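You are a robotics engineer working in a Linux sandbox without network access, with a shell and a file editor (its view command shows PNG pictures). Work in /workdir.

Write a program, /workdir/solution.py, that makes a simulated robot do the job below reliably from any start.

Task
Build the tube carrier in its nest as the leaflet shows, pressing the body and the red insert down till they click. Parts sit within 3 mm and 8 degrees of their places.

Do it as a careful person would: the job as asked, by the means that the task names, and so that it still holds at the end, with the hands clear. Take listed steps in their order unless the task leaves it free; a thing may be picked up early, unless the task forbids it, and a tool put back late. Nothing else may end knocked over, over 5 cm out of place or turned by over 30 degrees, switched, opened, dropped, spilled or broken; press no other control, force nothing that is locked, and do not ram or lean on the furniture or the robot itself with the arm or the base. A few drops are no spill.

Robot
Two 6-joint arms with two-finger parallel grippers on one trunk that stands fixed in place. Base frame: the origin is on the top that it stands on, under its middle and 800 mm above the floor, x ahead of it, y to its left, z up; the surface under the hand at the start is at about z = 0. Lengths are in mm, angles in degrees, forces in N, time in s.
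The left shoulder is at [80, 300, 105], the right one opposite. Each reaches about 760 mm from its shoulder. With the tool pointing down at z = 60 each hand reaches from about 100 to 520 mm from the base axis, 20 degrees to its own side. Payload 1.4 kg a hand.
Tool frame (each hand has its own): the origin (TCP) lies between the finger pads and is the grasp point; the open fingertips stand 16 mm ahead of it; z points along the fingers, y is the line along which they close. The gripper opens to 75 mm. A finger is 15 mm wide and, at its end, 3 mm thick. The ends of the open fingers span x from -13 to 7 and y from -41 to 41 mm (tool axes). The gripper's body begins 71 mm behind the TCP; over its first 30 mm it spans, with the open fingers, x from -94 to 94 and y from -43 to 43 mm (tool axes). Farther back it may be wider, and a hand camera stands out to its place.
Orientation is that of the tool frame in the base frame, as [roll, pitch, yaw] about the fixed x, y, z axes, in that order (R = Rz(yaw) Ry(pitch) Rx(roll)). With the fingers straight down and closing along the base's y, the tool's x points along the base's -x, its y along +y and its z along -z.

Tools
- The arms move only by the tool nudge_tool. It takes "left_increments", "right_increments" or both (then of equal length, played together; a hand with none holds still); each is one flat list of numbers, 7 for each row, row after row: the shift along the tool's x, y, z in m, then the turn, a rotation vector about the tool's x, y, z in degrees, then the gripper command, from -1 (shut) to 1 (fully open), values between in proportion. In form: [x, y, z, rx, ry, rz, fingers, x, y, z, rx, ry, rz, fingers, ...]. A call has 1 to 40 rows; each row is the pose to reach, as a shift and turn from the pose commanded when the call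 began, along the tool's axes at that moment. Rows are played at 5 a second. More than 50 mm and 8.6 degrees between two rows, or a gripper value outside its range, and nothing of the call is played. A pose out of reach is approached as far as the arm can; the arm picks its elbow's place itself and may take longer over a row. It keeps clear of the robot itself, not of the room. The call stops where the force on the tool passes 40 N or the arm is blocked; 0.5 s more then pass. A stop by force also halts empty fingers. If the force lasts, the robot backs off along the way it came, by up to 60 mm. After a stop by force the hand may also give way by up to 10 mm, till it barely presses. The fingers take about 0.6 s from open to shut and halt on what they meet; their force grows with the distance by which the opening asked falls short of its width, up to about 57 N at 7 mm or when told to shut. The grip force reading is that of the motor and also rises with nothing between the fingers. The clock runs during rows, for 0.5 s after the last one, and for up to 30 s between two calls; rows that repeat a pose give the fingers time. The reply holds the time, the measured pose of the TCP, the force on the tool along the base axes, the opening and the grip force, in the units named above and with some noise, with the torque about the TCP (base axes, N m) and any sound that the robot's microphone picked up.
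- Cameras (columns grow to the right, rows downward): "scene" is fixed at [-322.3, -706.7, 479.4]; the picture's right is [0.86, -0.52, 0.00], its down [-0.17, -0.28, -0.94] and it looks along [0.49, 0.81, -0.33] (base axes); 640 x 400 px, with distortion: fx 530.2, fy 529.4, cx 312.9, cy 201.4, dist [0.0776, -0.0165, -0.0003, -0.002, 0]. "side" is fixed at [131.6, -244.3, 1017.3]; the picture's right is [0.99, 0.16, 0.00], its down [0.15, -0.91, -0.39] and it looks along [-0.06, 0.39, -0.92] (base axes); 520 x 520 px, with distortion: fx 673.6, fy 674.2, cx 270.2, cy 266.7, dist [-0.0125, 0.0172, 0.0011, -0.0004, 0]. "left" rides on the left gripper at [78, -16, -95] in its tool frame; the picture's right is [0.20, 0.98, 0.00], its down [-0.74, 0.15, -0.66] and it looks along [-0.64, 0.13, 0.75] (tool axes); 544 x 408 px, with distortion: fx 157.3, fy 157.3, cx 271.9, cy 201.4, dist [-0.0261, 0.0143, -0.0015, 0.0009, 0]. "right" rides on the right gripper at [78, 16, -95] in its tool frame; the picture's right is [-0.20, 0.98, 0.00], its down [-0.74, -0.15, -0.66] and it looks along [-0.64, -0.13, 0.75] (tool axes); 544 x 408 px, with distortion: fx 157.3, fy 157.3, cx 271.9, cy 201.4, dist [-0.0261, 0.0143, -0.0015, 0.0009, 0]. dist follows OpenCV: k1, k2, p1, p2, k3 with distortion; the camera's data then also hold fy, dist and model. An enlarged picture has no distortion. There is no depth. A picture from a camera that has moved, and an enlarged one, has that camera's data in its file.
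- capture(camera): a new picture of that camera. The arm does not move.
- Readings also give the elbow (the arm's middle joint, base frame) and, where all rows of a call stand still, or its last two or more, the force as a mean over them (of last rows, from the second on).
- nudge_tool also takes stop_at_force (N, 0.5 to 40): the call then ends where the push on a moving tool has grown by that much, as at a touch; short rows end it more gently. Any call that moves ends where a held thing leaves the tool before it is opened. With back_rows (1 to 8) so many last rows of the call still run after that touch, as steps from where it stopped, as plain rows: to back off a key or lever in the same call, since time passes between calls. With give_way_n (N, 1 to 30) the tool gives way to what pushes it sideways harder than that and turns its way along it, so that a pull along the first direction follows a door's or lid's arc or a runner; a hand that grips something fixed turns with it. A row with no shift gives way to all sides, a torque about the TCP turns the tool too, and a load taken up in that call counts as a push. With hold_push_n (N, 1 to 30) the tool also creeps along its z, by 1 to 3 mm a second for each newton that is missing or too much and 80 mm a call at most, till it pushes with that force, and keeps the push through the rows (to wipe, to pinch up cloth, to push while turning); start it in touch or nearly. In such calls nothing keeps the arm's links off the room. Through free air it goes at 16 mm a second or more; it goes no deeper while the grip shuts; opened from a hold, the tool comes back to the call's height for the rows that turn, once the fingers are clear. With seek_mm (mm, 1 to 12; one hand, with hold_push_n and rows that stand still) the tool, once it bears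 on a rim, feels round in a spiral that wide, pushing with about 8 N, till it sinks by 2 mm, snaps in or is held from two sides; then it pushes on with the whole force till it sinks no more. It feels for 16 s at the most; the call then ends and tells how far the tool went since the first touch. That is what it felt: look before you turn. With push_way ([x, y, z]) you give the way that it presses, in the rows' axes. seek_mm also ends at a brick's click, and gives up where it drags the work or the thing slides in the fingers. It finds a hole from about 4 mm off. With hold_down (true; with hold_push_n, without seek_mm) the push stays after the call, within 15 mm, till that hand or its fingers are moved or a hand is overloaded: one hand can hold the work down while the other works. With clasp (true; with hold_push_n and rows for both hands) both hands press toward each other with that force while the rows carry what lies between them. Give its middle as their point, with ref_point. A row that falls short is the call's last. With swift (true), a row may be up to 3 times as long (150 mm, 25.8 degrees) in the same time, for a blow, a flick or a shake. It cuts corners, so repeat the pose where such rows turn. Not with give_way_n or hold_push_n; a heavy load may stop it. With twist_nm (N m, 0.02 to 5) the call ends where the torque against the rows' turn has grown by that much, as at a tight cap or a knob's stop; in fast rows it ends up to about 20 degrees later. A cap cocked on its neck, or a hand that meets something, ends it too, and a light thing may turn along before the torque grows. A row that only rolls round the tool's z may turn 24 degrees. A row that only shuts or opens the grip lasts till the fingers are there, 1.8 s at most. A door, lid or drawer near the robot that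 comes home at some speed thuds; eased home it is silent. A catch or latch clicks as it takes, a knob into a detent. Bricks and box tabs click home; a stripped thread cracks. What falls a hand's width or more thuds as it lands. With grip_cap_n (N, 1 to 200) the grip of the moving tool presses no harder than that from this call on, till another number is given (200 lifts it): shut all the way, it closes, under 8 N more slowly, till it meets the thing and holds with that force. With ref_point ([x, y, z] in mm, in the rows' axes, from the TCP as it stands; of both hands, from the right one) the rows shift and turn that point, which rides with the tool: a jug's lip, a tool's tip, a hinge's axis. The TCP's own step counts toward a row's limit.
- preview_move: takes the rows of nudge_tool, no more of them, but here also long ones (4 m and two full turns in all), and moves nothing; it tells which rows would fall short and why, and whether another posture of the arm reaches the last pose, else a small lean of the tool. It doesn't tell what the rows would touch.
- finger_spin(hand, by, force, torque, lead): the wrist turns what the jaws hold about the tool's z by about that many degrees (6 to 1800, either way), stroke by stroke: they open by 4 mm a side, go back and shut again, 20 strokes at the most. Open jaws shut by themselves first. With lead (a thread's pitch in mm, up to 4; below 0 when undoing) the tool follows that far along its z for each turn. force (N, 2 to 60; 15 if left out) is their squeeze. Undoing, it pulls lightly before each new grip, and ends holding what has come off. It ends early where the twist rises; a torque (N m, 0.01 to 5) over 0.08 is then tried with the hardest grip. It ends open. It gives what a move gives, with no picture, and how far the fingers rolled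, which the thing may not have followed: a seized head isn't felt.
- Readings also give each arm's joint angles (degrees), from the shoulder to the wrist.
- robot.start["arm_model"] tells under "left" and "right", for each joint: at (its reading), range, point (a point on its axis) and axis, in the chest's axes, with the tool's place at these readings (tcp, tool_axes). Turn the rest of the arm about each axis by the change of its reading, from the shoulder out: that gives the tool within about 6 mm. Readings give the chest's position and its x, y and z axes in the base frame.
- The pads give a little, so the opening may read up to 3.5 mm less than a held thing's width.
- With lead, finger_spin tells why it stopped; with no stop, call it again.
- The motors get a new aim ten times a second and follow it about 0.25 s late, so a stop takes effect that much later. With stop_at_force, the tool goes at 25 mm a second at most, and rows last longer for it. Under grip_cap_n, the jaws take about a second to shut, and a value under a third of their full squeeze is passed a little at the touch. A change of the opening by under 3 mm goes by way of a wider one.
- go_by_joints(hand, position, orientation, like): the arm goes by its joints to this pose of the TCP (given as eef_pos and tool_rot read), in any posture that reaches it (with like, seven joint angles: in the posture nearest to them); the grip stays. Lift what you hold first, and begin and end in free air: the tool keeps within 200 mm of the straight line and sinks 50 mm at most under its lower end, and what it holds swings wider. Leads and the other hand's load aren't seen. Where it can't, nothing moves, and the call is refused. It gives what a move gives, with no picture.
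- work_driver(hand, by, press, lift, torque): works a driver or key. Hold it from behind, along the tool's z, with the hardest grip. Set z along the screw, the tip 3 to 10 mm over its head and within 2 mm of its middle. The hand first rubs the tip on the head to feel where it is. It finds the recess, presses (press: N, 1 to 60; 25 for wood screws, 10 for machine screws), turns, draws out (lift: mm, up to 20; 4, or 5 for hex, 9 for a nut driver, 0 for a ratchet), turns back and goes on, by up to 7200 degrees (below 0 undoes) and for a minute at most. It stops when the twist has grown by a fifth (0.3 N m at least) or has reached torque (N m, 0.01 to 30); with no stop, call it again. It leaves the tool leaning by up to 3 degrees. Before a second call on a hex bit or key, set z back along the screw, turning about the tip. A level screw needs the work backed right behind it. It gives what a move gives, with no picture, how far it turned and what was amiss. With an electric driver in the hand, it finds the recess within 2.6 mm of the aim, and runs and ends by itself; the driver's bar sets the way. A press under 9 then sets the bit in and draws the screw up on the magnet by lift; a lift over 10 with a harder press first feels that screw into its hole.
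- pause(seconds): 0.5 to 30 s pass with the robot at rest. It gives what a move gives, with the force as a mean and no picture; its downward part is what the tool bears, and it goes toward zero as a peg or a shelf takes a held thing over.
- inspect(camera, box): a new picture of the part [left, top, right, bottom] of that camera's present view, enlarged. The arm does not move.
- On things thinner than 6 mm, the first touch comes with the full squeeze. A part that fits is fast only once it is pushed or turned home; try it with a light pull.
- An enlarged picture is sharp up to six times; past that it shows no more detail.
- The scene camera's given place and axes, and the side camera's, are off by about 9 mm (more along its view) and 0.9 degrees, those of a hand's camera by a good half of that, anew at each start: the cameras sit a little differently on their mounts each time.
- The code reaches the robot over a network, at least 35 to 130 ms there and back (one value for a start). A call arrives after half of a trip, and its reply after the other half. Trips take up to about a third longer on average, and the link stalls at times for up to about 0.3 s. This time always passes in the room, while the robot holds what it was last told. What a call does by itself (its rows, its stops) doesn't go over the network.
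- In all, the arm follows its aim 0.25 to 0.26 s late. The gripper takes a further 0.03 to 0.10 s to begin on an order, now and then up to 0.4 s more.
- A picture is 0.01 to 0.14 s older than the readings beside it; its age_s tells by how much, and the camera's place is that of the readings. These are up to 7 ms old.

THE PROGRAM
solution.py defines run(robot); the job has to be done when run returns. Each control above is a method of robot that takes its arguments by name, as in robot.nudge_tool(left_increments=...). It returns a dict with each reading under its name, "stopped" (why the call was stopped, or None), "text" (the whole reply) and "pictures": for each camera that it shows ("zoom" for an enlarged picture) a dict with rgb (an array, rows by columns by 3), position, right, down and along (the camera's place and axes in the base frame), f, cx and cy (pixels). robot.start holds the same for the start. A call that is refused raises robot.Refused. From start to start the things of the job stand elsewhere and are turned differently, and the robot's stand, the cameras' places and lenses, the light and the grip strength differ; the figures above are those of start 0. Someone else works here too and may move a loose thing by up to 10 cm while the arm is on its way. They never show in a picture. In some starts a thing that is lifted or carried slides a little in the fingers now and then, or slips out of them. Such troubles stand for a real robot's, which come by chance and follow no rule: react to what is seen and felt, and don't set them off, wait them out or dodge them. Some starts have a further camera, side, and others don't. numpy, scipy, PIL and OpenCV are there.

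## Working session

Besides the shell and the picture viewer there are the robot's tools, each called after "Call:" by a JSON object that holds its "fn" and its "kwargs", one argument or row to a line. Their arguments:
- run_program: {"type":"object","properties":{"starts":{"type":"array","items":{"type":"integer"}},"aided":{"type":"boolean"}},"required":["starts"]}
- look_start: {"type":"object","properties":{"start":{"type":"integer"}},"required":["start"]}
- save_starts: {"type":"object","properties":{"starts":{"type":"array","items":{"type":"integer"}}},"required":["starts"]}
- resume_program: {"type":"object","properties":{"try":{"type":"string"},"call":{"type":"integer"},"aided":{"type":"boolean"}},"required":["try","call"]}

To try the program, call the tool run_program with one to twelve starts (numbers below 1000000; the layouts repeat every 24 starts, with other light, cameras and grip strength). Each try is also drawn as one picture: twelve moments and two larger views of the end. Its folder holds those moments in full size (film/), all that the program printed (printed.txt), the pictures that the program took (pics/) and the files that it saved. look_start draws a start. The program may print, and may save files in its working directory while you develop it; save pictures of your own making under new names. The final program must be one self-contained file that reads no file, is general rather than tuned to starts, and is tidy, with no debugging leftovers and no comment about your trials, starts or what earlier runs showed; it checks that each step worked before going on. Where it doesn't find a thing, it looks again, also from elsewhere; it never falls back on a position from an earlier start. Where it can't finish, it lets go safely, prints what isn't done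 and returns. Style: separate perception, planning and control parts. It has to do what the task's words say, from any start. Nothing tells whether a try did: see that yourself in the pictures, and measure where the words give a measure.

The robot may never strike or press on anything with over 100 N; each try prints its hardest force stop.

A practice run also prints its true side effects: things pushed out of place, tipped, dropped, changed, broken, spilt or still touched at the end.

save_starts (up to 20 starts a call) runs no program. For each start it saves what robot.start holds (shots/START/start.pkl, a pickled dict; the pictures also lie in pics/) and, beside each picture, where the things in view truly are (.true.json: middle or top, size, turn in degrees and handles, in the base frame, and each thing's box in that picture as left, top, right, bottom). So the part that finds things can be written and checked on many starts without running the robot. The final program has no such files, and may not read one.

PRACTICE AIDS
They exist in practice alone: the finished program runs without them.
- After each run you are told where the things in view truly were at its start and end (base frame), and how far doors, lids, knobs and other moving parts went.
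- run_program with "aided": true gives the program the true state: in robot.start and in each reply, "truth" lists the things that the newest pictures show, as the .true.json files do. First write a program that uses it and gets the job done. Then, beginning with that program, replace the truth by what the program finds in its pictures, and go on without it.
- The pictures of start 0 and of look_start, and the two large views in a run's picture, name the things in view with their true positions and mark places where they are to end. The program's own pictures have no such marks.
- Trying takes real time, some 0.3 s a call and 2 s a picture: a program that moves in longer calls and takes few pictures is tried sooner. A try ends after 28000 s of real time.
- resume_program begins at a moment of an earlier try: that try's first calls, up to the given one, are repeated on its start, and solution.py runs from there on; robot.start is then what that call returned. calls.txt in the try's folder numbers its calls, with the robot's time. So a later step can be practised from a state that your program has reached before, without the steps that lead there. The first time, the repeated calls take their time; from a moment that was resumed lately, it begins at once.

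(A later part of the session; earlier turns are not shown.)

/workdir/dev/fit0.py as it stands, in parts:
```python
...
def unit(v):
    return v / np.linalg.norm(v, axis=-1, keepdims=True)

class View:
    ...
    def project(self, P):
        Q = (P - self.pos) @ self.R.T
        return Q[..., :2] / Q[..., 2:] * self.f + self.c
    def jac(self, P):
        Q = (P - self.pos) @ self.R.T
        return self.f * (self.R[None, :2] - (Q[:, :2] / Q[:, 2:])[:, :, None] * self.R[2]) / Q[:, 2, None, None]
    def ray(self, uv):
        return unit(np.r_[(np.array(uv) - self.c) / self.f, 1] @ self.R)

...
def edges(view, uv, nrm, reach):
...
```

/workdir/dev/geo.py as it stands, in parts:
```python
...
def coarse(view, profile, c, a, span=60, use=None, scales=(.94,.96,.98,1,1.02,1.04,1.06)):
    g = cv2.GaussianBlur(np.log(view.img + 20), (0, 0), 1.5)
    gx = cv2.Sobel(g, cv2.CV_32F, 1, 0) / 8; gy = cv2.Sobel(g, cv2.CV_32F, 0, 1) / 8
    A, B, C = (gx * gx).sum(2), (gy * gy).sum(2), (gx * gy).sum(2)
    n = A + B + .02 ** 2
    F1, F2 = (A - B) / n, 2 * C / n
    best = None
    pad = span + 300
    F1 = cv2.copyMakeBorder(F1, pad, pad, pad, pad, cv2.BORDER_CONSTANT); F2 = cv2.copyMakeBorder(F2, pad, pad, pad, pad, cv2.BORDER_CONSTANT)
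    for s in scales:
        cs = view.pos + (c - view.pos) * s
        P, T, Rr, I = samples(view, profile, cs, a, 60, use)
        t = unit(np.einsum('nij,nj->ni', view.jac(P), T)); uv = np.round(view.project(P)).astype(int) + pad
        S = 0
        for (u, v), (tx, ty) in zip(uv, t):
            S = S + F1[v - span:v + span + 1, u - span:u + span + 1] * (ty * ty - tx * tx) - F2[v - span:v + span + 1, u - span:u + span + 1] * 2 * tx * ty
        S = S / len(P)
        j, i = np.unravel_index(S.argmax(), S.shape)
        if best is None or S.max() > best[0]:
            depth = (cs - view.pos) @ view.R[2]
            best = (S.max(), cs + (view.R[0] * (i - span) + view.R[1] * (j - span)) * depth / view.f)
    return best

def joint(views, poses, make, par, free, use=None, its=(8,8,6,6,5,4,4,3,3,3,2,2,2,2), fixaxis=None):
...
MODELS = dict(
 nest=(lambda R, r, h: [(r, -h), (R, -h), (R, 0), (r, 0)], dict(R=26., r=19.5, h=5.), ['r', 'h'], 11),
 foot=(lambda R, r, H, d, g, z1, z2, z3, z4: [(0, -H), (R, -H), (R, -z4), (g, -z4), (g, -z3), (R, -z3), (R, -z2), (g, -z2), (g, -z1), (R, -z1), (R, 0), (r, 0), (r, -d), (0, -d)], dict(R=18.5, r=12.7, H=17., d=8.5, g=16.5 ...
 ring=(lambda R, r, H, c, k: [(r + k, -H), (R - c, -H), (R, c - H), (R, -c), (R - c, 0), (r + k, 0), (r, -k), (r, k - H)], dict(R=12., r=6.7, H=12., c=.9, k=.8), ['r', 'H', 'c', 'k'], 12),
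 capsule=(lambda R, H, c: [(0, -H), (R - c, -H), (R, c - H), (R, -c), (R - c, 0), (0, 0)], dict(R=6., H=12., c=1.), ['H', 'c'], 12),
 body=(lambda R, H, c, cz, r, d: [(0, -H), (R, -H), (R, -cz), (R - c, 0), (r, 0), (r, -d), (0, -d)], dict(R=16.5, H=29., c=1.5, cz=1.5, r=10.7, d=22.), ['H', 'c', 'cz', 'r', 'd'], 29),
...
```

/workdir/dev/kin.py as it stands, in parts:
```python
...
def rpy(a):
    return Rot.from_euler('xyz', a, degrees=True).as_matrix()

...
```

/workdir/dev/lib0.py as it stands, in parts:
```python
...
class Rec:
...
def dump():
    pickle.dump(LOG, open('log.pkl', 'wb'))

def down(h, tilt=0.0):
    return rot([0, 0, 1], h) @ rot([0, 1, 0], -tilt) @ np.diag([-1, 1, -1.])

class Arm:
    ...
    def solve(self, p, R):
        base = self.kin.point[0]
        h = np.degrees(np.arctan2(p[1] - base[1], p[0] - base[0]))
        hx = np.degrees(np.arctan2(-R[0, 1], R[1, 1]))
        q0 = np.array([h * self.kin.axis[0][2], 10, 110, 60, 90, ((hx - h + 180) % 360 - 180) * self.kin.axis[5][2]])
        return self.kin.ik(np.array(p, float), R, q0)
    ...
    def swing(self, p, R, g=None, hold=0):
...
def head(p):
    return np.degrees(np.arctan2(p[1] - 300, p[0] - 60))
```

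View /workdir/dev/a.png

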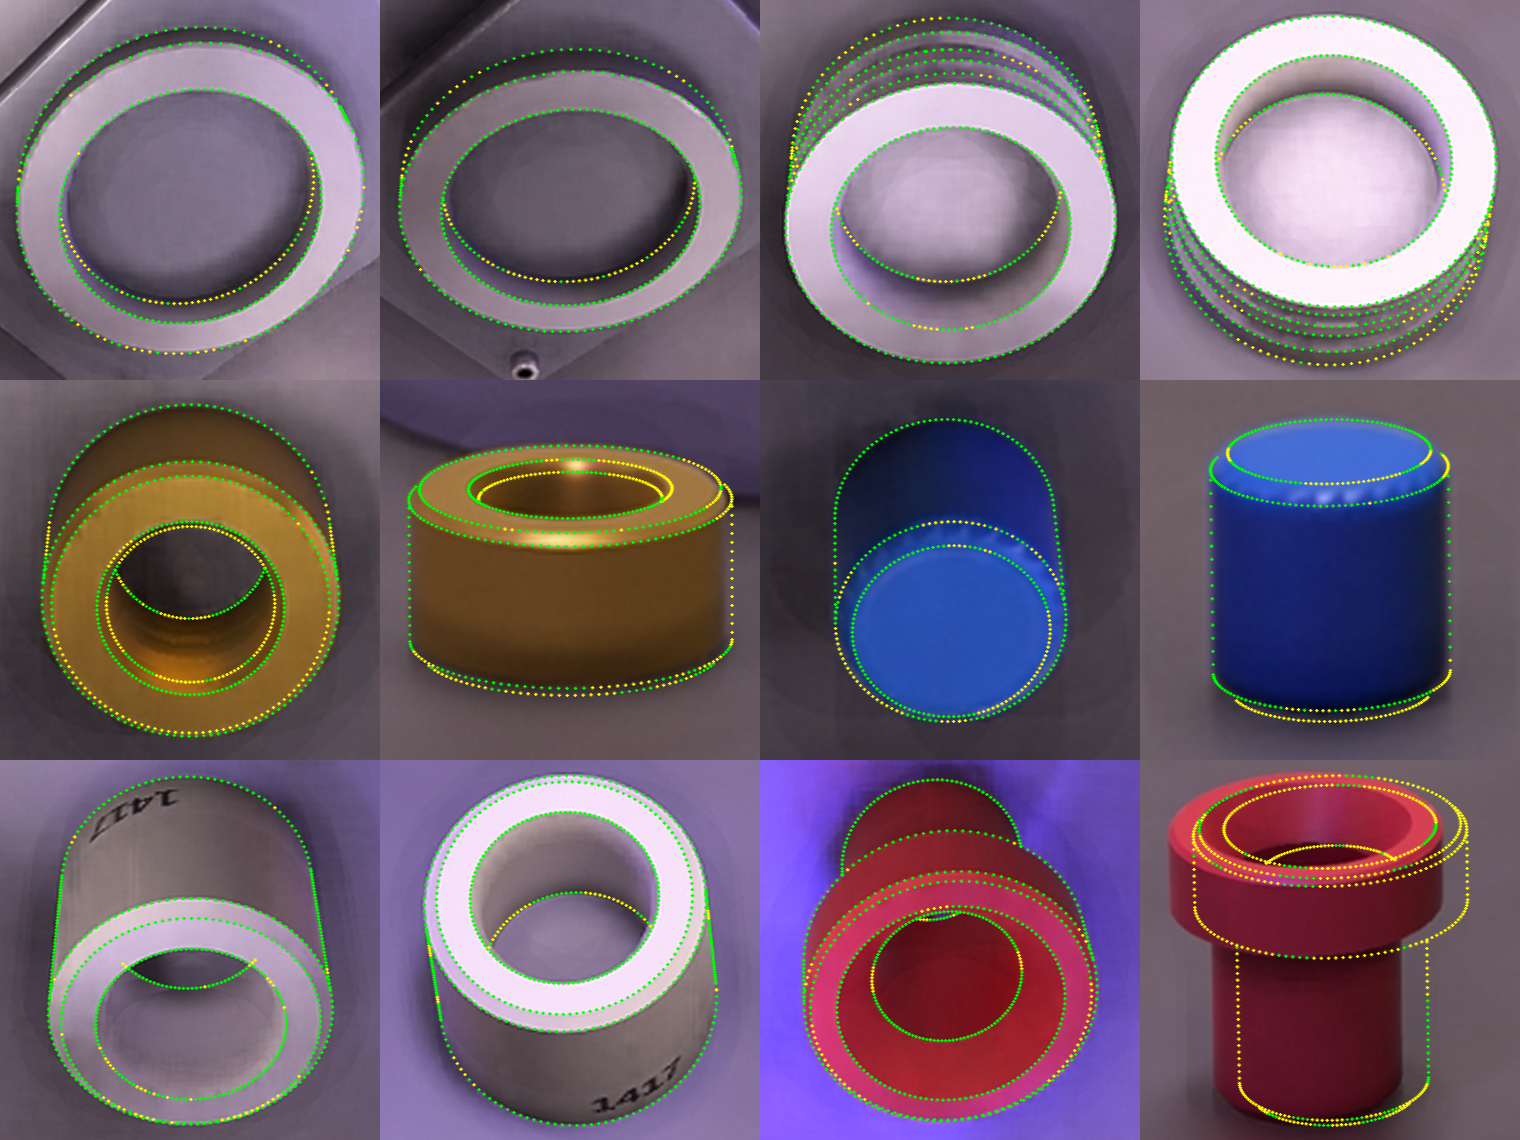

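```bash
cd /workdir; python3 - <<'EOF'
import sys; sys.path.insert(0,'/workdir/dev')
from geo import *
from kin import *
L=pickle.load(open('runs/007_start4/log.pkl','rb'))
make=MODELS['body'][0]; par=dict(R=16.5,H=29,c=1.5,cz=1.5,r=11,d=22.5)
pose=None; cmd=np.zeros(3); p0=None
for i,(n,kw,r) in enumerate(L):
    if n=='nudge_tool' and len(kw['left_increments'])==7 and p0 is not None: cmd+=np.array(kw['left_increments'][:3])*1000
    if 'left_eef_pos' in r: rr=r
    elif i<6: print(n,r.keys(),r['text'])
    if n=='inspect' and kw['camera']=='left':
        v=View(r['pictures']['zoom']); a=np.array([0,0,1.])
        if pose is None:
            pose=(coarse(v,make(**par),np.array([222,241,29.]),a,span=110)[1],a)
        poses,_,rms=joint([v],[pose],make,par,[],its=(8,6,4,3,2,2,2))
        pose=poses[0]
        p=np.array(rr['left_eef_pos']); R=rpy(rr['left_tool_rot'])
        if p0 is None: p0,R0,c0=p,R,pose[0]
        print(cmd.round(1)+0, 'read',R0.T@(p-p0),'slip',-R0.T@(pose[0]-c0),np.degrees(pose[1][:2]),R.T@(v.pos-p))
ims=[r['pictures']['zoom']['rgb'][:396,:,::-1] for n,kw,r in L if n=='inspect' and kw['camera']=='scene']
ims=[np.clip(255*(i/255.)**0.55,0,255).astype('uint8') for i in ims]
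cv2.imwrite('dev/c.png',np.vstack([np.hstack(ims[:2]),np.hstack(ims[2:4])]))
EOF
```

```text
capture dict_keys(['stopped', 'text', 'taken', 'truth', 'pictures']) taken
inspect dict_keys(['stopped', 'text', '4.96 times; it has an f, cx and cy of its own', 'truth', 'pictures']) 4.96 times; it has an f, cx and cy of its own
[0. 0. 0.] read [0. 0. 0.] slip [0. 0. 0.] [1.27 1.09] [ 77.68 -16.93 -93.88]
[1. 0. 0.] read [ 0.46 -0.8   0.11] slip [-0.41 -0.08  0.03] [1.66 1.17] [ 77.78 -17.01 -93.98]
[2. 0. 0.] read [ 1.37 -0.92  0.01] slip [-0.51 -0.04  0.24] [2.53 1.37] [ 77.68 -16.78 -93.92]
[3. 0. 0.] read [ 2.95 -0.95  1.11] slip [-0.54  0.06  0.14] [2.51 1.37] [ 77.88 -16.84 -94.05]
[2. 0. 0.] read [ 2.95 -0.95  1.11] slip [-0.57  0.05  0.13] [2.52 1.37] [ 77.88 -16.84 -94.05]
[1. 0. 0.] read [ 2.13 -0.86  1.31] slip [-0.69 -0.02  0.62] [2.59 1.36] [ 77.78 -17.01 -94.18]
[0. 0. 0.] read [ 1.28 -0.88  1.21] slip [-0.41  0.02  0.38] [2.54 1.36] [ 77.65 -17.07 -94.08]
[-1.  0.  0.] read [ 1.18 -0.84  1.21] slip [-0.36  0.12  0.28] [2.54 1.36] [ 77.71 -17.2  -93.98]
[-2.  0.  0.] read [ 0.84 -1.78  1.51] slip [-0.21  0.08  0.13] [2.52 1.36] [ 77.56 -17.19 -93.85]
[-3.  0.  0.] read [-0.42 -1.75  1.31] slip [-0.7  -0.23  0.71] [2.59 1.33] [ 77.69 -16.77 -94.35]
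[-4.  0.  0.] read [-0.77 -1.84  1.31] slip [-0.51 -0.18  0.52] [2.54 1.36] [ 77.72 -16.88 -94.28]
[-5.  0.  0.] read [-2.95 -1.7   0.71] slip [-0.67  0.12  0.54] [2.55 1.3 ] [ 78.11 -17.4  -94.22]
[-4.  0.  0.] read [-2.82 -1.64  0.71] slip [-0.75  0.04  0.45] [2.53 1.31] [ 78.11 -17.4  -94.12]
[-3.  0.  0.] read [-2.69 -1.26  0.71] slip [-0.75 -0.35  0.47] [2.52 1.32] [ 78.11 -17.19 -94.15]
[-2.  0.  0.] read [-1.87 -1.66  0.31] slip [-0.78 -0.04  0.48] [2.55 1.31] [ 77.8  -17.19 -93.98]
[-1.  0.  0.] read [-1.08 -1.52  0.41] slip [-0.57 -0.42  0.26] [2.55 1.35] [ 77.61 -16.8  -93.95]
[-1.  1.  0.] read [-0.59 -0.75  0.01] slip [-0.58 -1.14  0.35] [2.55 1.36] [ 77.58 -16.69 -93.81]
[-1.  2.  0.] read [-0.79 -0.14  0.2 ] slip [-0.44 -1.18  0.22] [2.53 1.37] [ 77.71 -16.67 -93.81]
[-1.  3.  0.] read [-1.07  1.77  0.59] slip [-0.33 -0.92  0.44] [2.49 1.39] [ 77.7  -16.79 -94.15]
[-1.  4.  0.] read [-1.07  1.77  0.59] slip [-0.32 -0.9   0.45] [2.49 1.39] [ 77.7  -16.79 -94.15]
[-1.  3.  0.] read [-0.95  1.2   0.49] slip [-0.33 -0.45  0.52] [2.5  1.39] [ 77.52 -16.81 -94.15]
[-1.  2.  0.] read [-1.24  0.98  0.79] slip [-0.3  -0.3   0.24] [2.51 1.38] [ 77.65 -16.75 -93.95]
[-1.  1.  0.] read [-1.64  0.17  0.7 ] slip [-0.42 -0.1   0.37] [2.51 1.37] [ 78.22 -16.59 -93.95]
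[-1.  0.  0.] read [-1.28 -0.6   0.5 ] slip [-0.42 -0.05  0.4 ] [2.52 1.37] [ 77.74 -16.78 -93.85]
[-1. -1.  0.] read [-0.91 -2.53  1.22] slip [-0.4  -0.11  0.28] [2.52 1.35] [ 77.65 -16.75 -94.15]
[-1. -2.  0.] read [-1.22 -3.38  1.32] slip [-0.48 -0.15  0.11] [2.52 1.35] [ 77.71 -16.89 -94.06]
[-1. -3.  0.] read [-1.3  -4.2   1.03] slip [-0.47 -0.18  0.15] [2.55 1.3 ] [ 77.84 -16.98 -93.72]
[-1. -4.  0.] read [-1.2  -5.09  1.14] slip [-0.42 -0.28  0.12] [2.57 1.31] [ 77.68 -16.82 -93.82]
[-1. -3.  0.] read [-1.3  -4.2   1.23] slip [-0.69 -0.46  0.11] [2.61 1.28] [ 77.75 -17.25 -93.95]
[-1. -2.  0.] read [-1.21 -4.23  1.13] slip [-0.36 -0.92  0.06] [2.58 1.31] [ 77.41 -17.06 -93.85]
[-1. -1.  0.] read [-1.44 -3.41  1.12] slip [-0.46 -1.19 -0.02] [2.55 1.29] [ 77.76 -16.81 -93.79]
[-1.  0.  0.] read [-1.41 -2.14  1.31] slip [-0.36 -1.12  0.22] [2.55 1.34] [ 77.63 -16.87 -94.18]
[-1.  0.  1.] read [-1.7  -2.35  1.42] slip [-0.19 -0.97  0.15] [2.54 1.33] [ 77.67 -16.78 -94.09]
[-1.  0.  2.] read [-1.67 -2.26  1.42] slip [-0.29 -0.93  0.16] [2.55 1.33] [ 77.73 -16.9  -94.08]
[-1.  0.  3.] read [-1.86 -2.5   2.42] slip [-0.32 -0.83  0.05] [2.53 1.33] [ 77.99 -16.78 -93.59]
[-1.  0.  4.] read [-1.32 -2.16  3.82] slip [-0.31 -1.2   0.27] [2.51 1.35] [ 77.76 -16.81 -94.09]
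[-1.  0.  3.] read [-1.22 -2.19  3.82] slip [-0.3  -1.19  0.28] [2.51 1.35] [ 77.67 -16.78 -94.09]
[-1.  0.  2.] read [-0.97 -2.39  3.72] slip [-0.45 -1.07  0.38] [2.54 1.35] [ 77.61 -16.65 -94.19]
[-1.  0.  1.] read [-0.81 -2.23  3.52] slip [-0.42 -1.17  0.38] [2.54 1.34] [ 77.64 -16.71 -94.05]
[-1.  0.  0.] read [-0.35 -2.73  2.02] slip [-0.61 -0.38  0.48] [2.53 1.29] [ 77.78 -17.   -94.08]
[-1.  0. -1.] read [-0.02 -2.11  0.71] slip [-0.31 -0.54  0.2 ] [2.53 1.37] [ 77.73 -17.32 -93.88]
[-1.  0. -2.] read [ 0.2  -2.41 -0.58] slip [-0.57 -0.64  0.14] [2.57 1.34] [ 77.5  -17.01 -93.74]
[-1.  0. -3.] read [ 0.07 -2.47 -0.48] slip [-0.55 -0.54  0.14] [2.57 1.31] [ 77.59 -17.04 -93.84]
[-1.  0. -4.] read [-0.14 -3.04 -1.58] slip [-0.46 -0.21  0.22] [2.54 1.33] [ 77.51 -16.73 -93.94]
[-1.  0. -3.] read [-0.91 -2.24 -1.68] slip [-0.47 -0.56  0.2 ] [2.53 1.32] [ 77.9  -17.1  -94.01]
[-1.  0. -2.] read [-1.06 -2.07 -1.19] slip [-0.4  -0.77  0.09] [2.53 1.34] [ 77.96 -16.87 -93.91]
[-1.  0. -1.] read [-1.36 -2.6  -1.18] slip [-0.44 -0.34  0.17] [2.55 1.33] [ 77.93 -16.85 -93.95]
[-1.  0.  0.] read [-0.09 -2.3   0.32] slip [-0.49 -0.81  0.06] [2.54 1.34] [ 77.71 -16.67 -93.91]
[-1.  0.  0.] read [-0.09 -2.3   0.32] slip [-0.55 -0.76  0.09] [2.53 1.35] [ 77.97 -16.71 -93.78]
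[-1.  0.  0.] read [ 0.04 -2.24  0.32] slip [-0.51 -0.75  0.1 ] [2.53 1.36] [ 77.84 -16.77 -93.78]
```

View /workdir/dev/c.png

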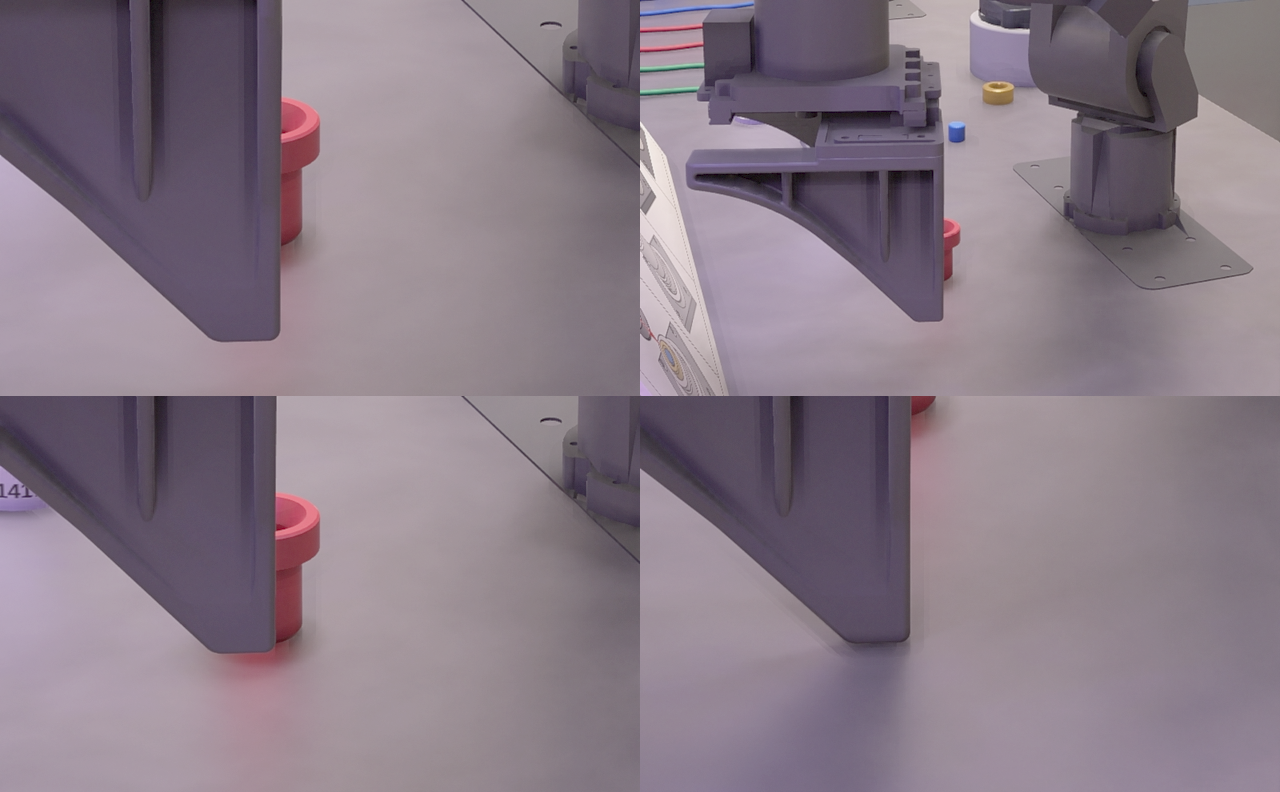

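```bash
cd /workdir; python3 - <<'EOF'
import sys; sys.path.insert(0,'/workdir/dev')
from geo import *
from kin import *
L=pickle.load(open('runs/006_start4/log.pkl','rb'))
def crop(i,c,h):
    im=L[i][2]['pictures']['zoom']['rgb'][:,:,::-1]
    im=cv2.getRectSubPix(im.copy(),(2*h,2*h),c)
    im=np.clip(255*(im/255.)**0.6,0,255).astype('uint8')
    return cv2.resize(im,(400,400),interpolation=cv2.INTER_CUBIC)
cv2.imwrite('dev/c.png',np.hstack([crop(79,(90,105),40),crop(79,(447,160),40),crop(85,(228,125),40),crop(88,(277,130),40)]))
for i in (79,82,85,88):
    p=L[i][2]['pictures']['zoom']; print(p['f'],p['cx'],p['cy'],L[i][1],L[i-1][2]['left_opening'])
    r=L[i-1][2]; R=rpy(r['left_tool_rot']); print(R.T@(p['position']-r['left_eef_pos']),R.T@p['along'],R.T@p['right'])
EOF
```

```text
623.7 280.0 149.6 {'camera': 'left', 'box': [202, 164, 338, 266]} 74.8
[ 77.19 -16.45 -94.03] [-0.64  0.13  0.75] [0.2  0.98 0.  ]
623.7 280.0 149.6 {'camera': 'left', 'box': [202, 164, 338, 266]} 37.9
[ 77.08 -16.91 -94.24] [-0.64  0.13  0.75] [ 0.2   0.98 -0.  ]
623.7 280.0 149.6 {'camera': 'left', 'box': [202, 164, 338, 266]} 18.8
[ 76.96 -16.83 -94.3 ] [-0.64  0.13  0.75] [0.2  0.98 0.  ]
623.7 280.0 149.6 {'camera': 'left', 'box': [202, 164, 338, 266]} 0.0
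[ 77.01 -16.7  -94.2 ] [-0.64  0.13  0.75] [0.2  0.98 0.  ]
```

View /workdir/dev/c.png

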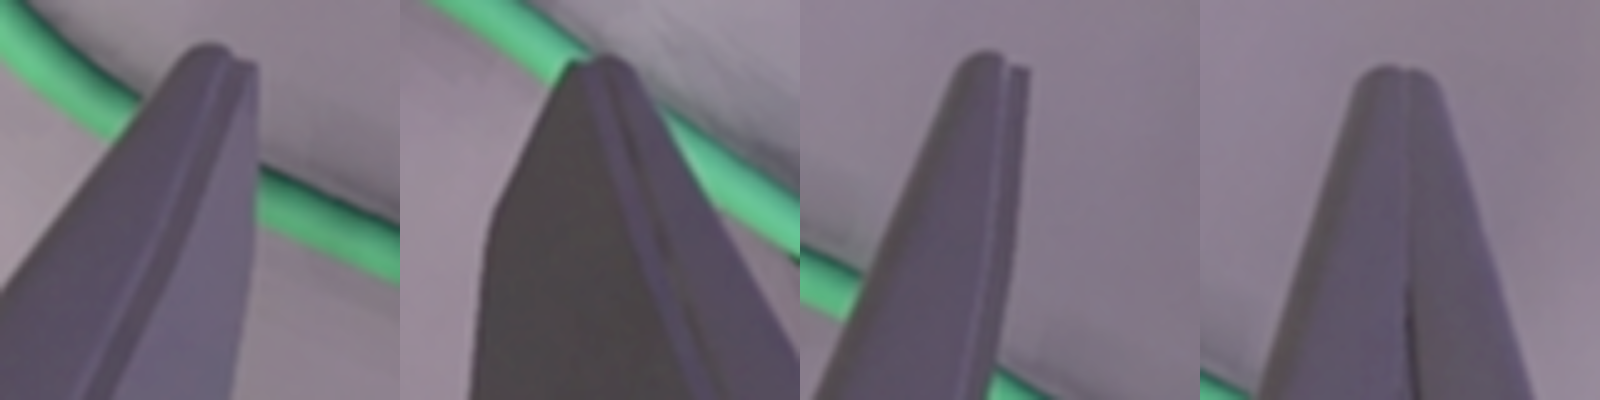

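```bash
cd /workdir; cat > dev/fing.py <<'EOF'
import sys; sys.path.insert(0,'/workdir/dev')
from geo import *
from kin import *
from scipy.optimize import least_squares
L=pickle.load(open('runs/006_start4/log.pkl','rb'))
along=unit(np.array([-78,16,95-3.3])); along=unit(np.array([-0.643,0.1335,0.754])); right=unit(np.array([0.203,0.979,0])); right=unit(right-along*(right@along)); down=np.cross(along,right)
print(along,right,down)
Rc=np.array([right,down,along])
def hv(pic,pos):
    v=View(pic); v.R=Rc; v.pos=np.array(pos,float); return v
# apex: extreme point of the dark blob toward the top
apex={}
for i,w in ((79,74.8),(82,37.9),(85,18.8),(88,0)):
    v=hv(L[i][2]['pictures']['zoom'],[78,-16,-95])
    g=cv2.resize(v.img.max(2),None,fx=4,fy=4,interpolation=cv2.INTER_CUBIC)
    m=(g<85).astype('uint8'); m=cv2.morphologyEx(m,cv2.MORPH_OPEN,np.ones((9,9),'uint8'))
    cs,_=cv2.findContours(m,cv2.RETR_EXTERNAL,cv2.CHAIN_APPROX_NONE)
    cs=[(c[:,0]+.5)/4-.5 for c in cs if cv2.contourArea(c)>100000]
    cs.sort(key=lambda c:c[c[:,1].argmin(),0])
    apex[w]=(v,cs)
    for c in cs:
        top=c[c[:,1]<c[:,1].min()+.6].mean(0)
        d=v.ray(top); P=v.pos+d*(7-v.pos[0])/d[0]
        print(w,top,P)
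pickle.dump(apex,open('dev/apex.pkl','wb'))
EOF
python3 dev/fing.py
```

```text
[-0.64  0.13  0.75] [ 0.2   0.98 -0.  ] [-0.74  0.15 -0.66]
74.8 [230.88  -0.34] [  7.   -13.11  39.46]
74.8 [342.62  -0.37] [ 7.   15.11 50.47]
37.9 [79.3 85.5] [  7.   -38.15  -2.78]
37.9 [369.38 118.53] [ 7.   16.75  1.78]
18.8 [36.62 36.24] [  7.   -49.37  10.45]
0 [97.62 94.43] [  7.   -34.54  -4.49]
```

```bash
cd /workdir; sed -i 's/m=(g<85)/m=(g<66)/' dev/fing.py; cat >> dev/fing.py <<'EOF'
v,cs=apex[74.8]
for c in cs:
    k=c[:,1].argmin(); c=np.roll(c,-k,0)
    for sgn in (1,-1):
        print('--')
        for j in (8,16,24,40,80,160,240,320,400,480,560,700):
            uv=c[sgn*j]; d=v.ray(uv); P=v.pos+d*(7-v.pos[0])/d[0]
            s=np.sign(P[1]+10)
            Q=v.pos+d*(s*37.4-v.pos[1])/d[1]
            print(j,uv,P,Q)
EOF
python3 dev/fing.py
```

```text
[-0.64  0.13  0.75] [ 0.2   0.98 -0.  ] [-0.74  0.15 -0.66]
74.8 [52.91 61.04] [  7.   -44.38   3.28]
74.8 [447.77 130.72] [ 7.   33.2   2.07]
37.9 [180.87  88.75] [  7.   -20.36   1.29]
37.9 [369.38 119.02] [ 7.   16.73  1.62]
18.8 [225.25  95.74] [  7.   -11.92   1.41]
18.8 [327.62 112.01] [7.   8.24 1.65]
0 [274.38 103.57] [ 7.   -2.36  1.51]
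--
8 [50.88 62.88] [  7.   -44.57   2.6 ] [ 24.82 -37.4  -21.89]
16 [52.12 64.62] [  7.   -44.22   2.13] [ 24.15 -37.4  -21.34]
24 [53.88 66.12] [  7.   -43.8    1.75] [ 23.35 -37.4  -20.53]
40 [56.88 69.38] [  7.   -43.05   0.92] [ 21.82 -37.4  -19.11]
80 [65.12 77.12] [  7.   -41.08  -1.  ] [ 17.43 -37.4  -14.81]
160 [74.12 92.38] [  7.   -38.52  -4.99] [ 10.53 -37.4   -9.46]
240 [ 59.12 111.62] [  7.   -39.58 -10.85] [ 13.57 -37.4  -18.64]
320 [ 43.88 131.38] [  7.   -40.57 -16.38] [ 16.15 -37.4  -26.52]
400 [ 28.88 151.12] [  7.   -41.44 -21.47] [ 18.27 -37.4  -33.15]
480 [ 10.12 168.88] [  7.   -42.89 -25.88] [ 21.49 -37.4  -39.98]
560 [ -0.38 184.62] [  7.   -43.28 -29.36] [ 22.29 -37.4  -43.5 ]
700 [ -0.38 219.62] [  7.   -41.15 -35.89] [ 17.58 -37.4  -44.7 ]
--
8 [52.88 60.88] [  7.   -44.4    3.33] [ 24.51 -37.4  -20.92]
16 [54.88 61.12] [  7.   -44.05   3.35] [ 23.83 -37.4  -19.96]
24 [55.88 62.88] [  7.   -43.74   2.86] [ 23.22 -37.4  -19.5 ]
40 [57.88 66.12] [  7.   -43.14   1.96] [ 22.02 -37.4  -18.55]
80 [64.62 72.88] [  7.   -41.49   0.25] [ 18.39 -37.4  -15.03]
160 [79.38 83.62] [  7.   -38.26  -2.23] [  9.75 -37.4   -5.82]
240 [96.38 76.38] [  7.   -35.9    0.78] [  1.66 -37.4    7.98]
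320 [95.38 92.12] [  7.   -35.05  -3.94] [ -1.75 -37.4    7.29]
400 [ 87.62 112.12] [  7.   -35.08  -9.81] [ -1.65 -37.4    0.57]
480 [ 78.62 132.12] [  7.   -35.29 -15.27] [ -0.77 -37.4   -6.55]
560 [ 68.88 152.12] [  7.   -35.6  -20.36] [  0.47 -37.4  -13.5 ]
700 [ 52.12 187.12] [  7.   -36.04 -28.39] [  2.19 -37.4  -23.88]
--
8 [444.62 132.38] [ 7.   32.38  1.34] [-0.37 37.4  11.35]
16 [442.62 132.38] [ 7.   31.93  1.23] [-1.1  37.4  12.22]
24 [440.62 132.88] [ 7.   31.45  0.96] [-1.9  37.4  12.99]
40 [438.38 136.88] [ 7.   30.69 -0.47] [-3.21 37.4  13.12]
80 [433.38 146.88] [ 7.   28.97 -3.9 ] [-6.31 37.4  13.18]
160 [424.62 166.88] [  7.    26.02 -10.24] [-12.23  37.4   12.72]
240 [422.12 186.88] [  7.    24.52 -15.81] [-15.56  37.4    9.35]
320 [419.88 206.88] [  7.    23.18 -20.97] [-18.76  37.4    5.9 ]
400 [418.12 226.88] [  7.    22.03 -25.74] [-21.7   37.4    2.26]
480 [408.12 237.62] [  7.    19.85 -28.45] [-27.75  37.4    4.13]
560 [388.12 233.38] [  7.    16.52 -28.14] [-38.59  37.4   14.8 ]
700 [353.88 216.62] [  7.    11.04 -25.51] [-62.23  37.4   42.24]
--
8 [447.88 130.62] [ 7.   33.23  2.11] [ 0.99 37.4  10.33]
16 [449.88 130.88] [ 7.   33.66  2.14] [ 1.66 37.4   9.45]
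24 [451.88 132.12] [ 7.   34.02  1.83] [ 2.21 37.4   8.37]
40 [454.88 135.88] [ 7.   34.42  0.75] [ 2.8  37.4   6.41]
80 [460.38 145.38] [ 7.   34.94 -2.04] [ 3.57 37.4   2.45]
160 [471.62 165.38] [ 7.   35.91 -7.64] [ 4.97 37.4  -5.14]
240 [483.12 185.38] [  7.    36.88 -12.87] [  6.3   37.4  -12.05]
320 [494.38 205.38] [  7.    37.73 -17.78] [  7.43  37.4  -18.25]
400 [506.88 225.38] [  7.    38.77 -22.34] [  8.78  37.4  -24.17]
480 [522.88 245.12] [  7.    40.44 -26.48] [ 10.83  37.4  -30.17]
560 [539.12 264.88] [  7.    42.08 -30.38] [ 12.72  37.4  -35.59]
700 [543.38 299.38] [  7.    40.42 -37.37] [ 10.8   37.4  -40.45]
```

```bash
cd /workdir; cat > dev/fing2.py <<'EOF'
import sys; sys.path.insert(0,'/workdir/dev')
from geo import *
from kin import *
along=unit(np.array([-0.643,0.1335,0.754])); right=unit(np.array([0.203,0.979,0])); right=unit(right-along*(right@along)); down=np.cross(along,right)
Rc=np.array([right,down,along])
ims=[]
for s in range(24):
    d=pickle.load(open(f'shots/{s}/start.pkl','rb'))
    p=d['pictures']['left']; v=View(p); v.R=Rc; v.pos=np.array([78,-16,-95.])
    k=2
    im=cv2.resize(p['rgb'][150:230,195:345,::-1],None,fx=k,fy=k,interpolation=cv2.INTER_CUBIC)
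    for P in ([7,39,16],[7,-39,16],[0,0,0]):
        uv=(v.project(np.array(P,float))-[195,150]+.5)*k
        cv2.circle(im,(int(uv[0]),int(uv[1])),2,(0,255,0),-1)
    ims.append(im)
cv2.imwrite('dev/c.png',np.vstack([np.hstack(ims[i:i+6]) for i in range(0,24,6)]))
EOF
python3 dev/fing2.py
```

```text
(no output)
```

View /workdir/dev/c.png

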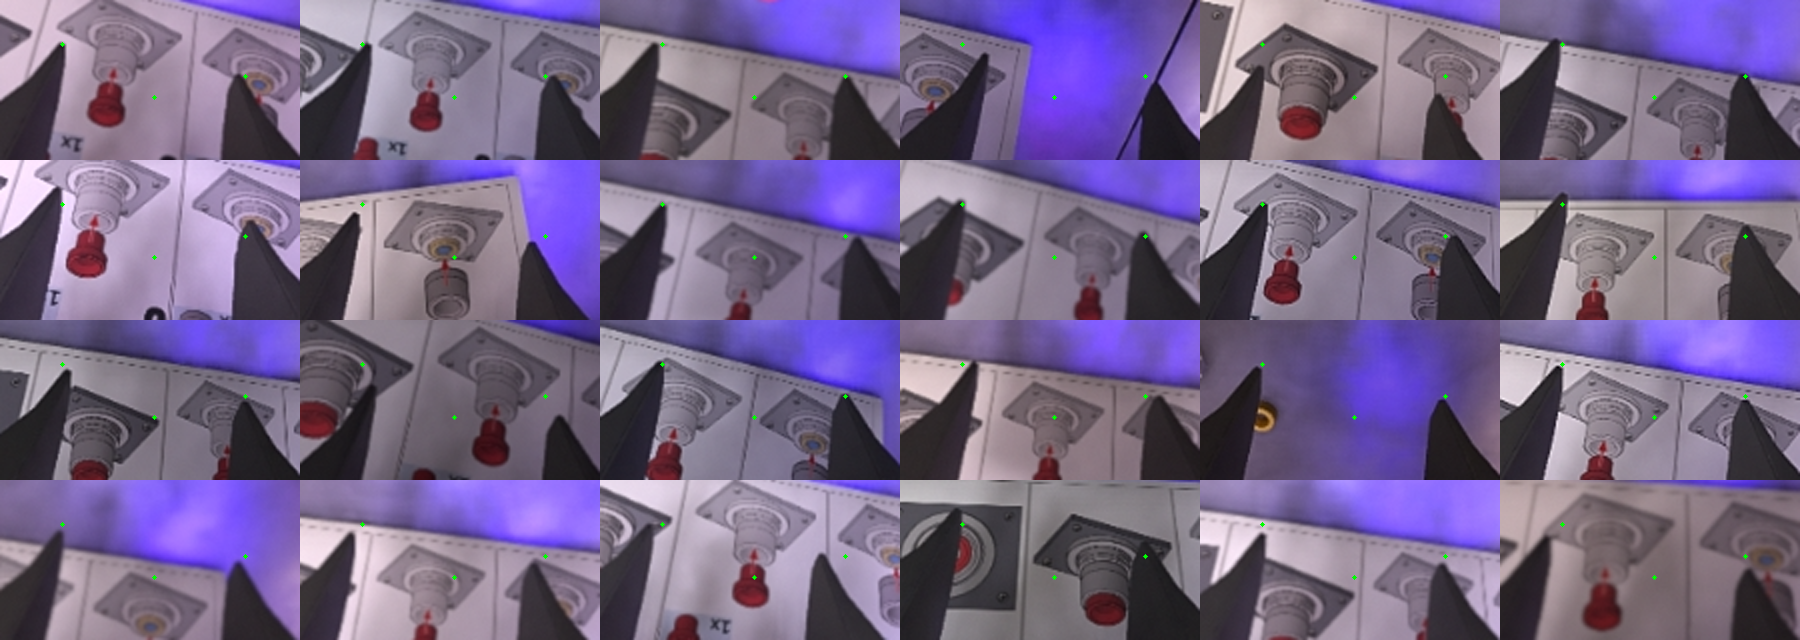

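```bash
cd /workdir; cat > dev/fing3.py <<'EOF'
import sys; sys.path.insert(0,'/workdir/dev')
from geo import *
from kin import *
from scipy.optimize import least_squares
L=pickle.load(open('runs/006_start4/log.pkl','rb'))
along=unit(np.array([-0.643,0.1335,0.754])); right=unit(np.array([0.203,0.979,0])); right=unit(right-along*(right@along)); down=np.cross(along,right)
Rc=np.array([right,down,along])
data=[(View(L[i][2]['pictures']['zoom']),w/2) for i,w in ((79,74.8),(82,37.9),(85,18.8))]
def lines(g,w):
    t0,t1,p,x0,m,t2,zk=g
    out=[]
    for s in (-1,1):
        out.append(([7,s*(w+t0),13],[7,s*(w+t1),-8],20))
        out.append(([7,s*(w+t2),-20],[7,s*(w+zk),-32],10))
        out.append(([6.7,s*(w+1.3),15.7],[6.7,s*(w+2.0),15.7],4))
        out.append(([5,s*(w+p),15.5],[-3,s*(w+p),15.5],8))
        out.append(([x0-2*m,s*(w+p),14],[x0-16*m,s*(w+p),0],16))
    P=np.concatenate([np.linspace(a,b,n) for a,b,n in out]); T=np.concatenate([np.tile(unit(np.subtract(b,a)),(n,1)) for a,b,n in out])
    return P,T
def setv(v,x):
    v.pos=x[:3]; v.R=Rc@Rot.from_rotvec(x[3:6]).as_matrix()
x=np.r_[78,-16,-95,0,0,0, 3.2,4.5,0,-5,1,9,14]
# init translation from apexes
v=data[0][0]
def f0(t):
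    setv(v,np.r_[t,0,0,0]); return (v.project(np.array([[6.7,-39,15.7],[6.7,39,15.7]]))-[[91.5,73.5],[448,130.7]]).ravel()
r=least_squares(f0,x[:3]); print(r.x,r.fun); x[:3]=r.x
for reach in (8,6,6,4,4,3,3,2,2):
    obs=[]
    for v,w in data:
        setv(v,x); P,T=lines(x[6:],w); uv=v.project(P)
        t=unit(np.einsum('nij,nj->ni',v.jac(P),T)); n=t[:,::-1]*[1,-1]
        off,wt=edges(v,uv,n,reach); obs.append((uv+n*off[:,None],n,wt))
    def f(y):
        res=[]
        for (v,w),(q,n,wt) in zip(data,obs):
            setv(v,y); res.append(((v.project(lines(y[6:],w)[0])-q)*n).sum(1)*np.sqrt(wt))
        return np.r_[np.concatenate(res),y[3:6]*60]
    r=least_squares(f,x,loss='cauchy',f_scale=.5); x=r.x
print(x[:3],np.degrees(x[3:6]),x[6:],np.median(np.abs(r.fun)))
ims=[]
for v,w in data:
    setv(v,x); im=cv2.resize(np.clip(255*(v.rgb[:,:,::-1]/255.)**.6,0,255).astype('uint8'),None,fx=2,fy=2)
    for u in v.project(lines(x[6:],w)[0]): cv2.circle(im,(int((2*u[0]+.5)*16),int((2*u[1]+.5)*16)),20,(0,255,255),-1,cv2.LINE_AA,4)
    ims.append(im[100:700])
cv2.imwrite('dev/c.png',np.hstack([ims[0],ims[2][:,250:850]]))
EOF
python3 dev/fing3.py
```

```text
[ 85.7  -15.67 -91.92] [ 0.16 -0.99 -0.18  1.07]
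[ 86.74 -15.76 -93.62] [ 0.13 -0.14 -0.38] [ 3.3   7.04  0.16 -3.69  0.89 11.03 16.04] 0.12707449814462582
```

View /workdir/dev/c.png

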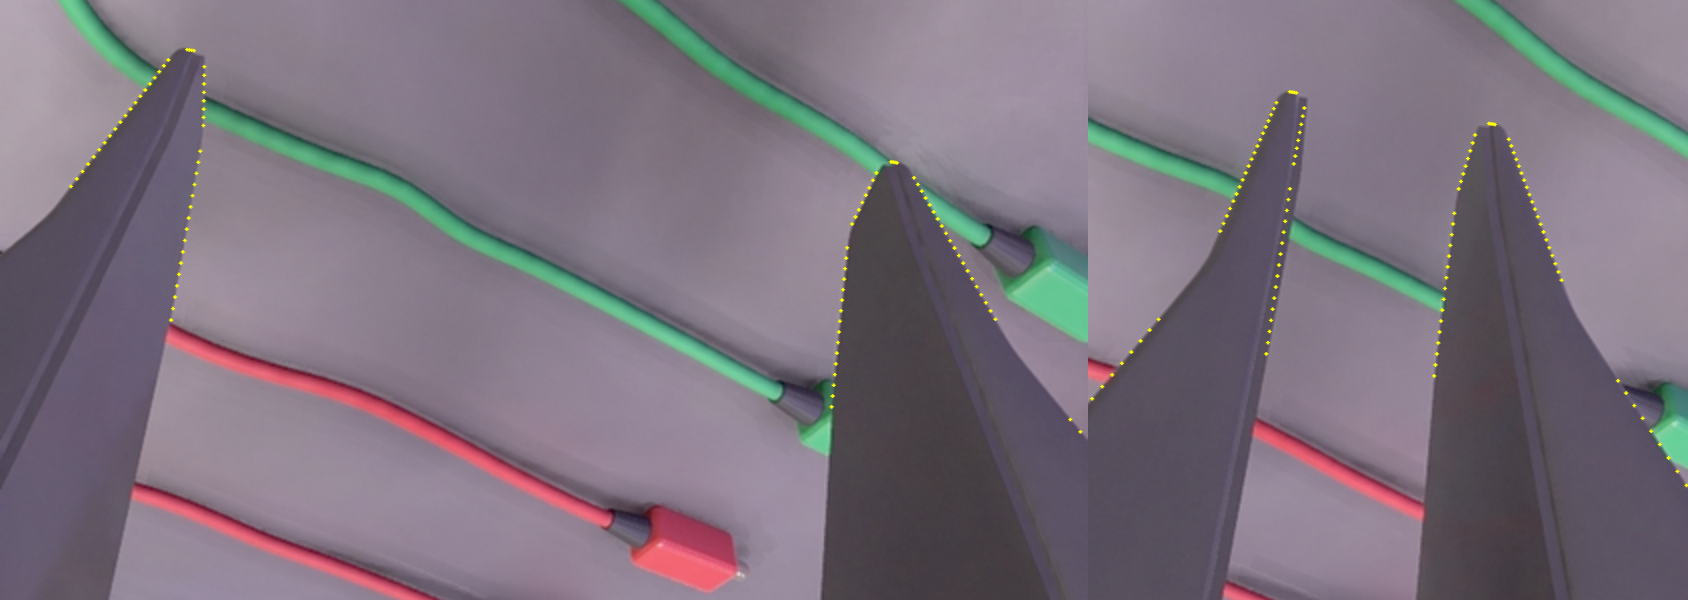

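```bash
cd /workdir; cat > dev/e4.py <<'EOF'
def run(robot):
    robot = Rec(robot)
    try:
        go(robot)
    finally:
        dump()
def go(robot):
    L = Arm(robot, 'left')
    L.swing([220, 200, 110], down(-30))
    def row(p, R, g):
        return [float(x) for x in list(L.cR.T @ (np.array(p) - L.cp) / 1000) + list(Rot.from_matrix(L.cR.T @ R).as_rotvec(degrees=True)) + [g]]
    for p, z in [((146, 247), 24), ((143, 221), 36), ((158, 224), 22), ((50, 174), 22), ((0, 138), 22), ((53, 68), 22), ((79, 41), 36), ((79, -51), 22), ((59, -134), 36), ((152, -128), 22), ((125, 0), 40)]:
        out = []
        for dh in range(-135, 136, 15):
            h = head(p) + dh
            mid = down(head(p) + dh / 2)
            q, e = L.solve([*p, z], down(h))
            if e > 1:
                out.append(f'{dh}:ik'); continue
            t = robot.preview_move(left_increments=row([200, 150, 110], mid, 0.3) + row([200, 150, 110], down(h), 0.3) + row([*p, 90], down(h), 0.3) + row([*p, z], down(h), 0.3))['text']
            import re
            m = re.findall(r'row (\d+): ([^;]*); short by ([\d.]+)', t)
            out.append(f'{dh}:' + ('OK' if 'every row' in t else ','.join(f"r{a}{b.split()[-1]}{float(c):.0f}" for a, b, c in m)))
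            if dh in (0, -90) and 'every' not in t and p[0] in (146,53): print(t)
        print(p, round(head(p)), ' '.join(out))
EOF
cat dev/kin.py dev/lib0.py dev/e4.py > solution.py
```

```text
(no output)
```

Call:
{"fn": "run_program", "kwargs": {
  "starts": [4]
}}

```text
start 4: the program ran to its end; ended at 16 s after 196 calls; force stops 0; side effects: none; picture: runs/008_start4/film.png
truly, at the start (base frame, mm): ribbed carrier foot middle [231.0, 44.0, 9.0], turned 74.0 degrees; brass ballast ring middle [53.0, 68.0, 6.0], turned 151.0 degrees; blue chip capsule middle [111.0, 142.0, 6.0], turned -144.0 degrees; numbered carrier body middle [222.0, 241.0, 15.0], turned 166.0 degrees; red funnel insert middle [190.0, 342.0, 14.0], turned -19.0 degrees; carrier leaflet middle [408.0, 328.0, 133.0], turned -92.0 degrees; blue plug middle [377.0, -293.0, 7.0], turned -90.0 degrees; red plug middle [377.0, -227.0, 7.0], turned -90.0 degrees; red plug middle [377.0, -163.0, 7.0], turned -90.0 degrees; red lead middle [250.0, -195.0, 3.0]; green plug middle [377.0, -97.0, 7.0], turned -90.0 degrees; green plug middle [377.0, -33.0, 7.0], turned -90.0 degrees; green lead middle [250.0, -65.0, 3.0]
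truly, at the end (base frame, mm): ribbed carrier foot middle [231.0, 44.0, 9.0], turned 74.0 degrees; brass ballast ring middle [53.0, 68.0, 6.0], turned 151.0 degrees; blue chip capsule middle [111.0, 142.0, 6.0], turned -144.0 degrees; numbered carrier body middle [222.0, 241.0, 15.0], turned 166.0 degrees; red funnel insert middle [190.0, 342.0, 14.0], turned -19.0 degrees; blue plug middle [377.0, -293.0, 7.0], turned -90.0 degrees; red plug middle [377.0, -227.0, 7.0], turned -90.0 degrees; red plug middle [377.0, -163.0, 7.0], turned -90.0 degrees; red lead middle [250.0, -195.0, 3.0]; carrier leaflet middle [408.0, 328.0, 133.0], turned -92.0 degrees; green plug middle [377.0, -97.0, 7.0], turned -90.0 degrees; green plug middle [377.0, -33.0, 7.0], turned -90.0 degrees; green lead middle [250.0, -65.0, 3.0]
8 -135:r3body20 -120:r3body7 -105:r4body58 -90:r4body46 -75:r4body48 -60:OK -45:OK -30:r4body55 -15:r4body61 0:r4body61 15:r4body24 30:OK 45:OK 60:OK 75:r4body48 90:r4body50 105:r4body67 120:r3body9 135:r2shoulder)1
(50, 174) -95 -135:r2shoulder)2 -120:r2shoulder)2 -105:r2shoulder)2 -90:r2shoulder)2 -75:r4body53 -60:r4body53 -45:r4body51 -30:r4body48 -15:r4body60 0:r4body57 15:r4body16 30:r4body53 45:r4body53 60:r4body52 75:r4body52 90:r4body52 105:r4body59 120:r3body13 135:r3body32
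(0, 138) -110 -135:ik -120:r2shoulder)1 -105:r2shoulder)3 -90:r2shoulder)3 -75:r2shoulder)3 -60:OK -45:OK -30:r3body14 -15:r3body29 0:r3body24 15:r3body17 30:r3body5 45:r4body39 60:r4body19 75:OK 90:OK 105:OK 120:r4body4 135:ik
left hand would fall short: row 2, 3, 4 (row 2: joint 6 at its end (1 is at the shoulder); short by 1.0 mm and 6.0 degrees; no clear posture reaches the last pose from here)
left hand would fall short: row 3, 4 (row 3: the arm would meet the robot's body; short by 16.0 mm and 0.0 degrees; no clear posture reaches the last pose from here; it does with the tool turned by [-21.0, 22.0, 0.0] degrees about the base axes)
(53, 68) -92 -135:ik -120:r2shoulder)2 -105:r2shoulder)1 -90:r2shoulder)1 -75:r3body30 -60:r3body13 -45:r3body19 -30:r3body22 -15:r3body34 0:r3body16 15:r4body63 30:r4body56 45:r4body44 60:r4body44 75:r4body44 90:r4body31 105:r3body5 120:r3body10 135:ik
(79, 41) -86 -135:ik -120:r2shoulder)1 -105:r2shoulder)2 -90:r3body18 -75:r3body4 -60:r3body11 -45:r3body24 -30:r3body28 -15:r4body41 0:r4body34 15:r4body30 30:r4body30 45:r4body30 60:OK 75:OK 90:r4body47 105:r4body43 120:OK 135:ik
(79, -51) -87 -135:ik -120:r2shoulder)1 -105:r2shoulder)2 -90:r3body33 -75:r3body48 -60:r3body63 -45:r4body36 -30:r4body40 -15:r4body41 0:OK 15:OK 30:r4body11 45:r4body49 60:r4body52 75:OK 90:OK 105:OK 120:r4body40 135:ik
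(59, -134) -90 -135:ik -120:r2shoulder)1 -105:r2shoulder)2 -90:r2shoulder)2 -75:OK -60:r4body12 -45:r4body8 -30:r3shoulder)12 -15:r3shoulder)17 0:r3shoulder)13 15:r3shoulder)13 30:r3shoulder)8 45:r4arm25 60:r4body13 75:r4body7 90:OK 105:OK 120:OK 135:ik
(152, -128) -78 -135:ik -120:r2shoulder)2 -105:r2shoulder)2 -90:OK -75:OK -60:OK -45:r3shoulder)8 -30:r3shoulder)14 -15:r3shoulder)13 0:r3shoulder)17 15:r3shoulder)13 30:r3shoulder)11 45:OK 60:OK 75:OK 90:OK 105:OK 120:OK 135:ik
(125, 0) -78 -135:ik -120:r2shoulder)2 -105:r2shoulder)2 -90:OK -75:r4body13 -60:r4body11 -45:OK -30:OK -15:OK 0:OK 15:OK 30:OK 45:OK 60:OK 75:OK 90:OK 105:OK 120:OK 135:ik
```

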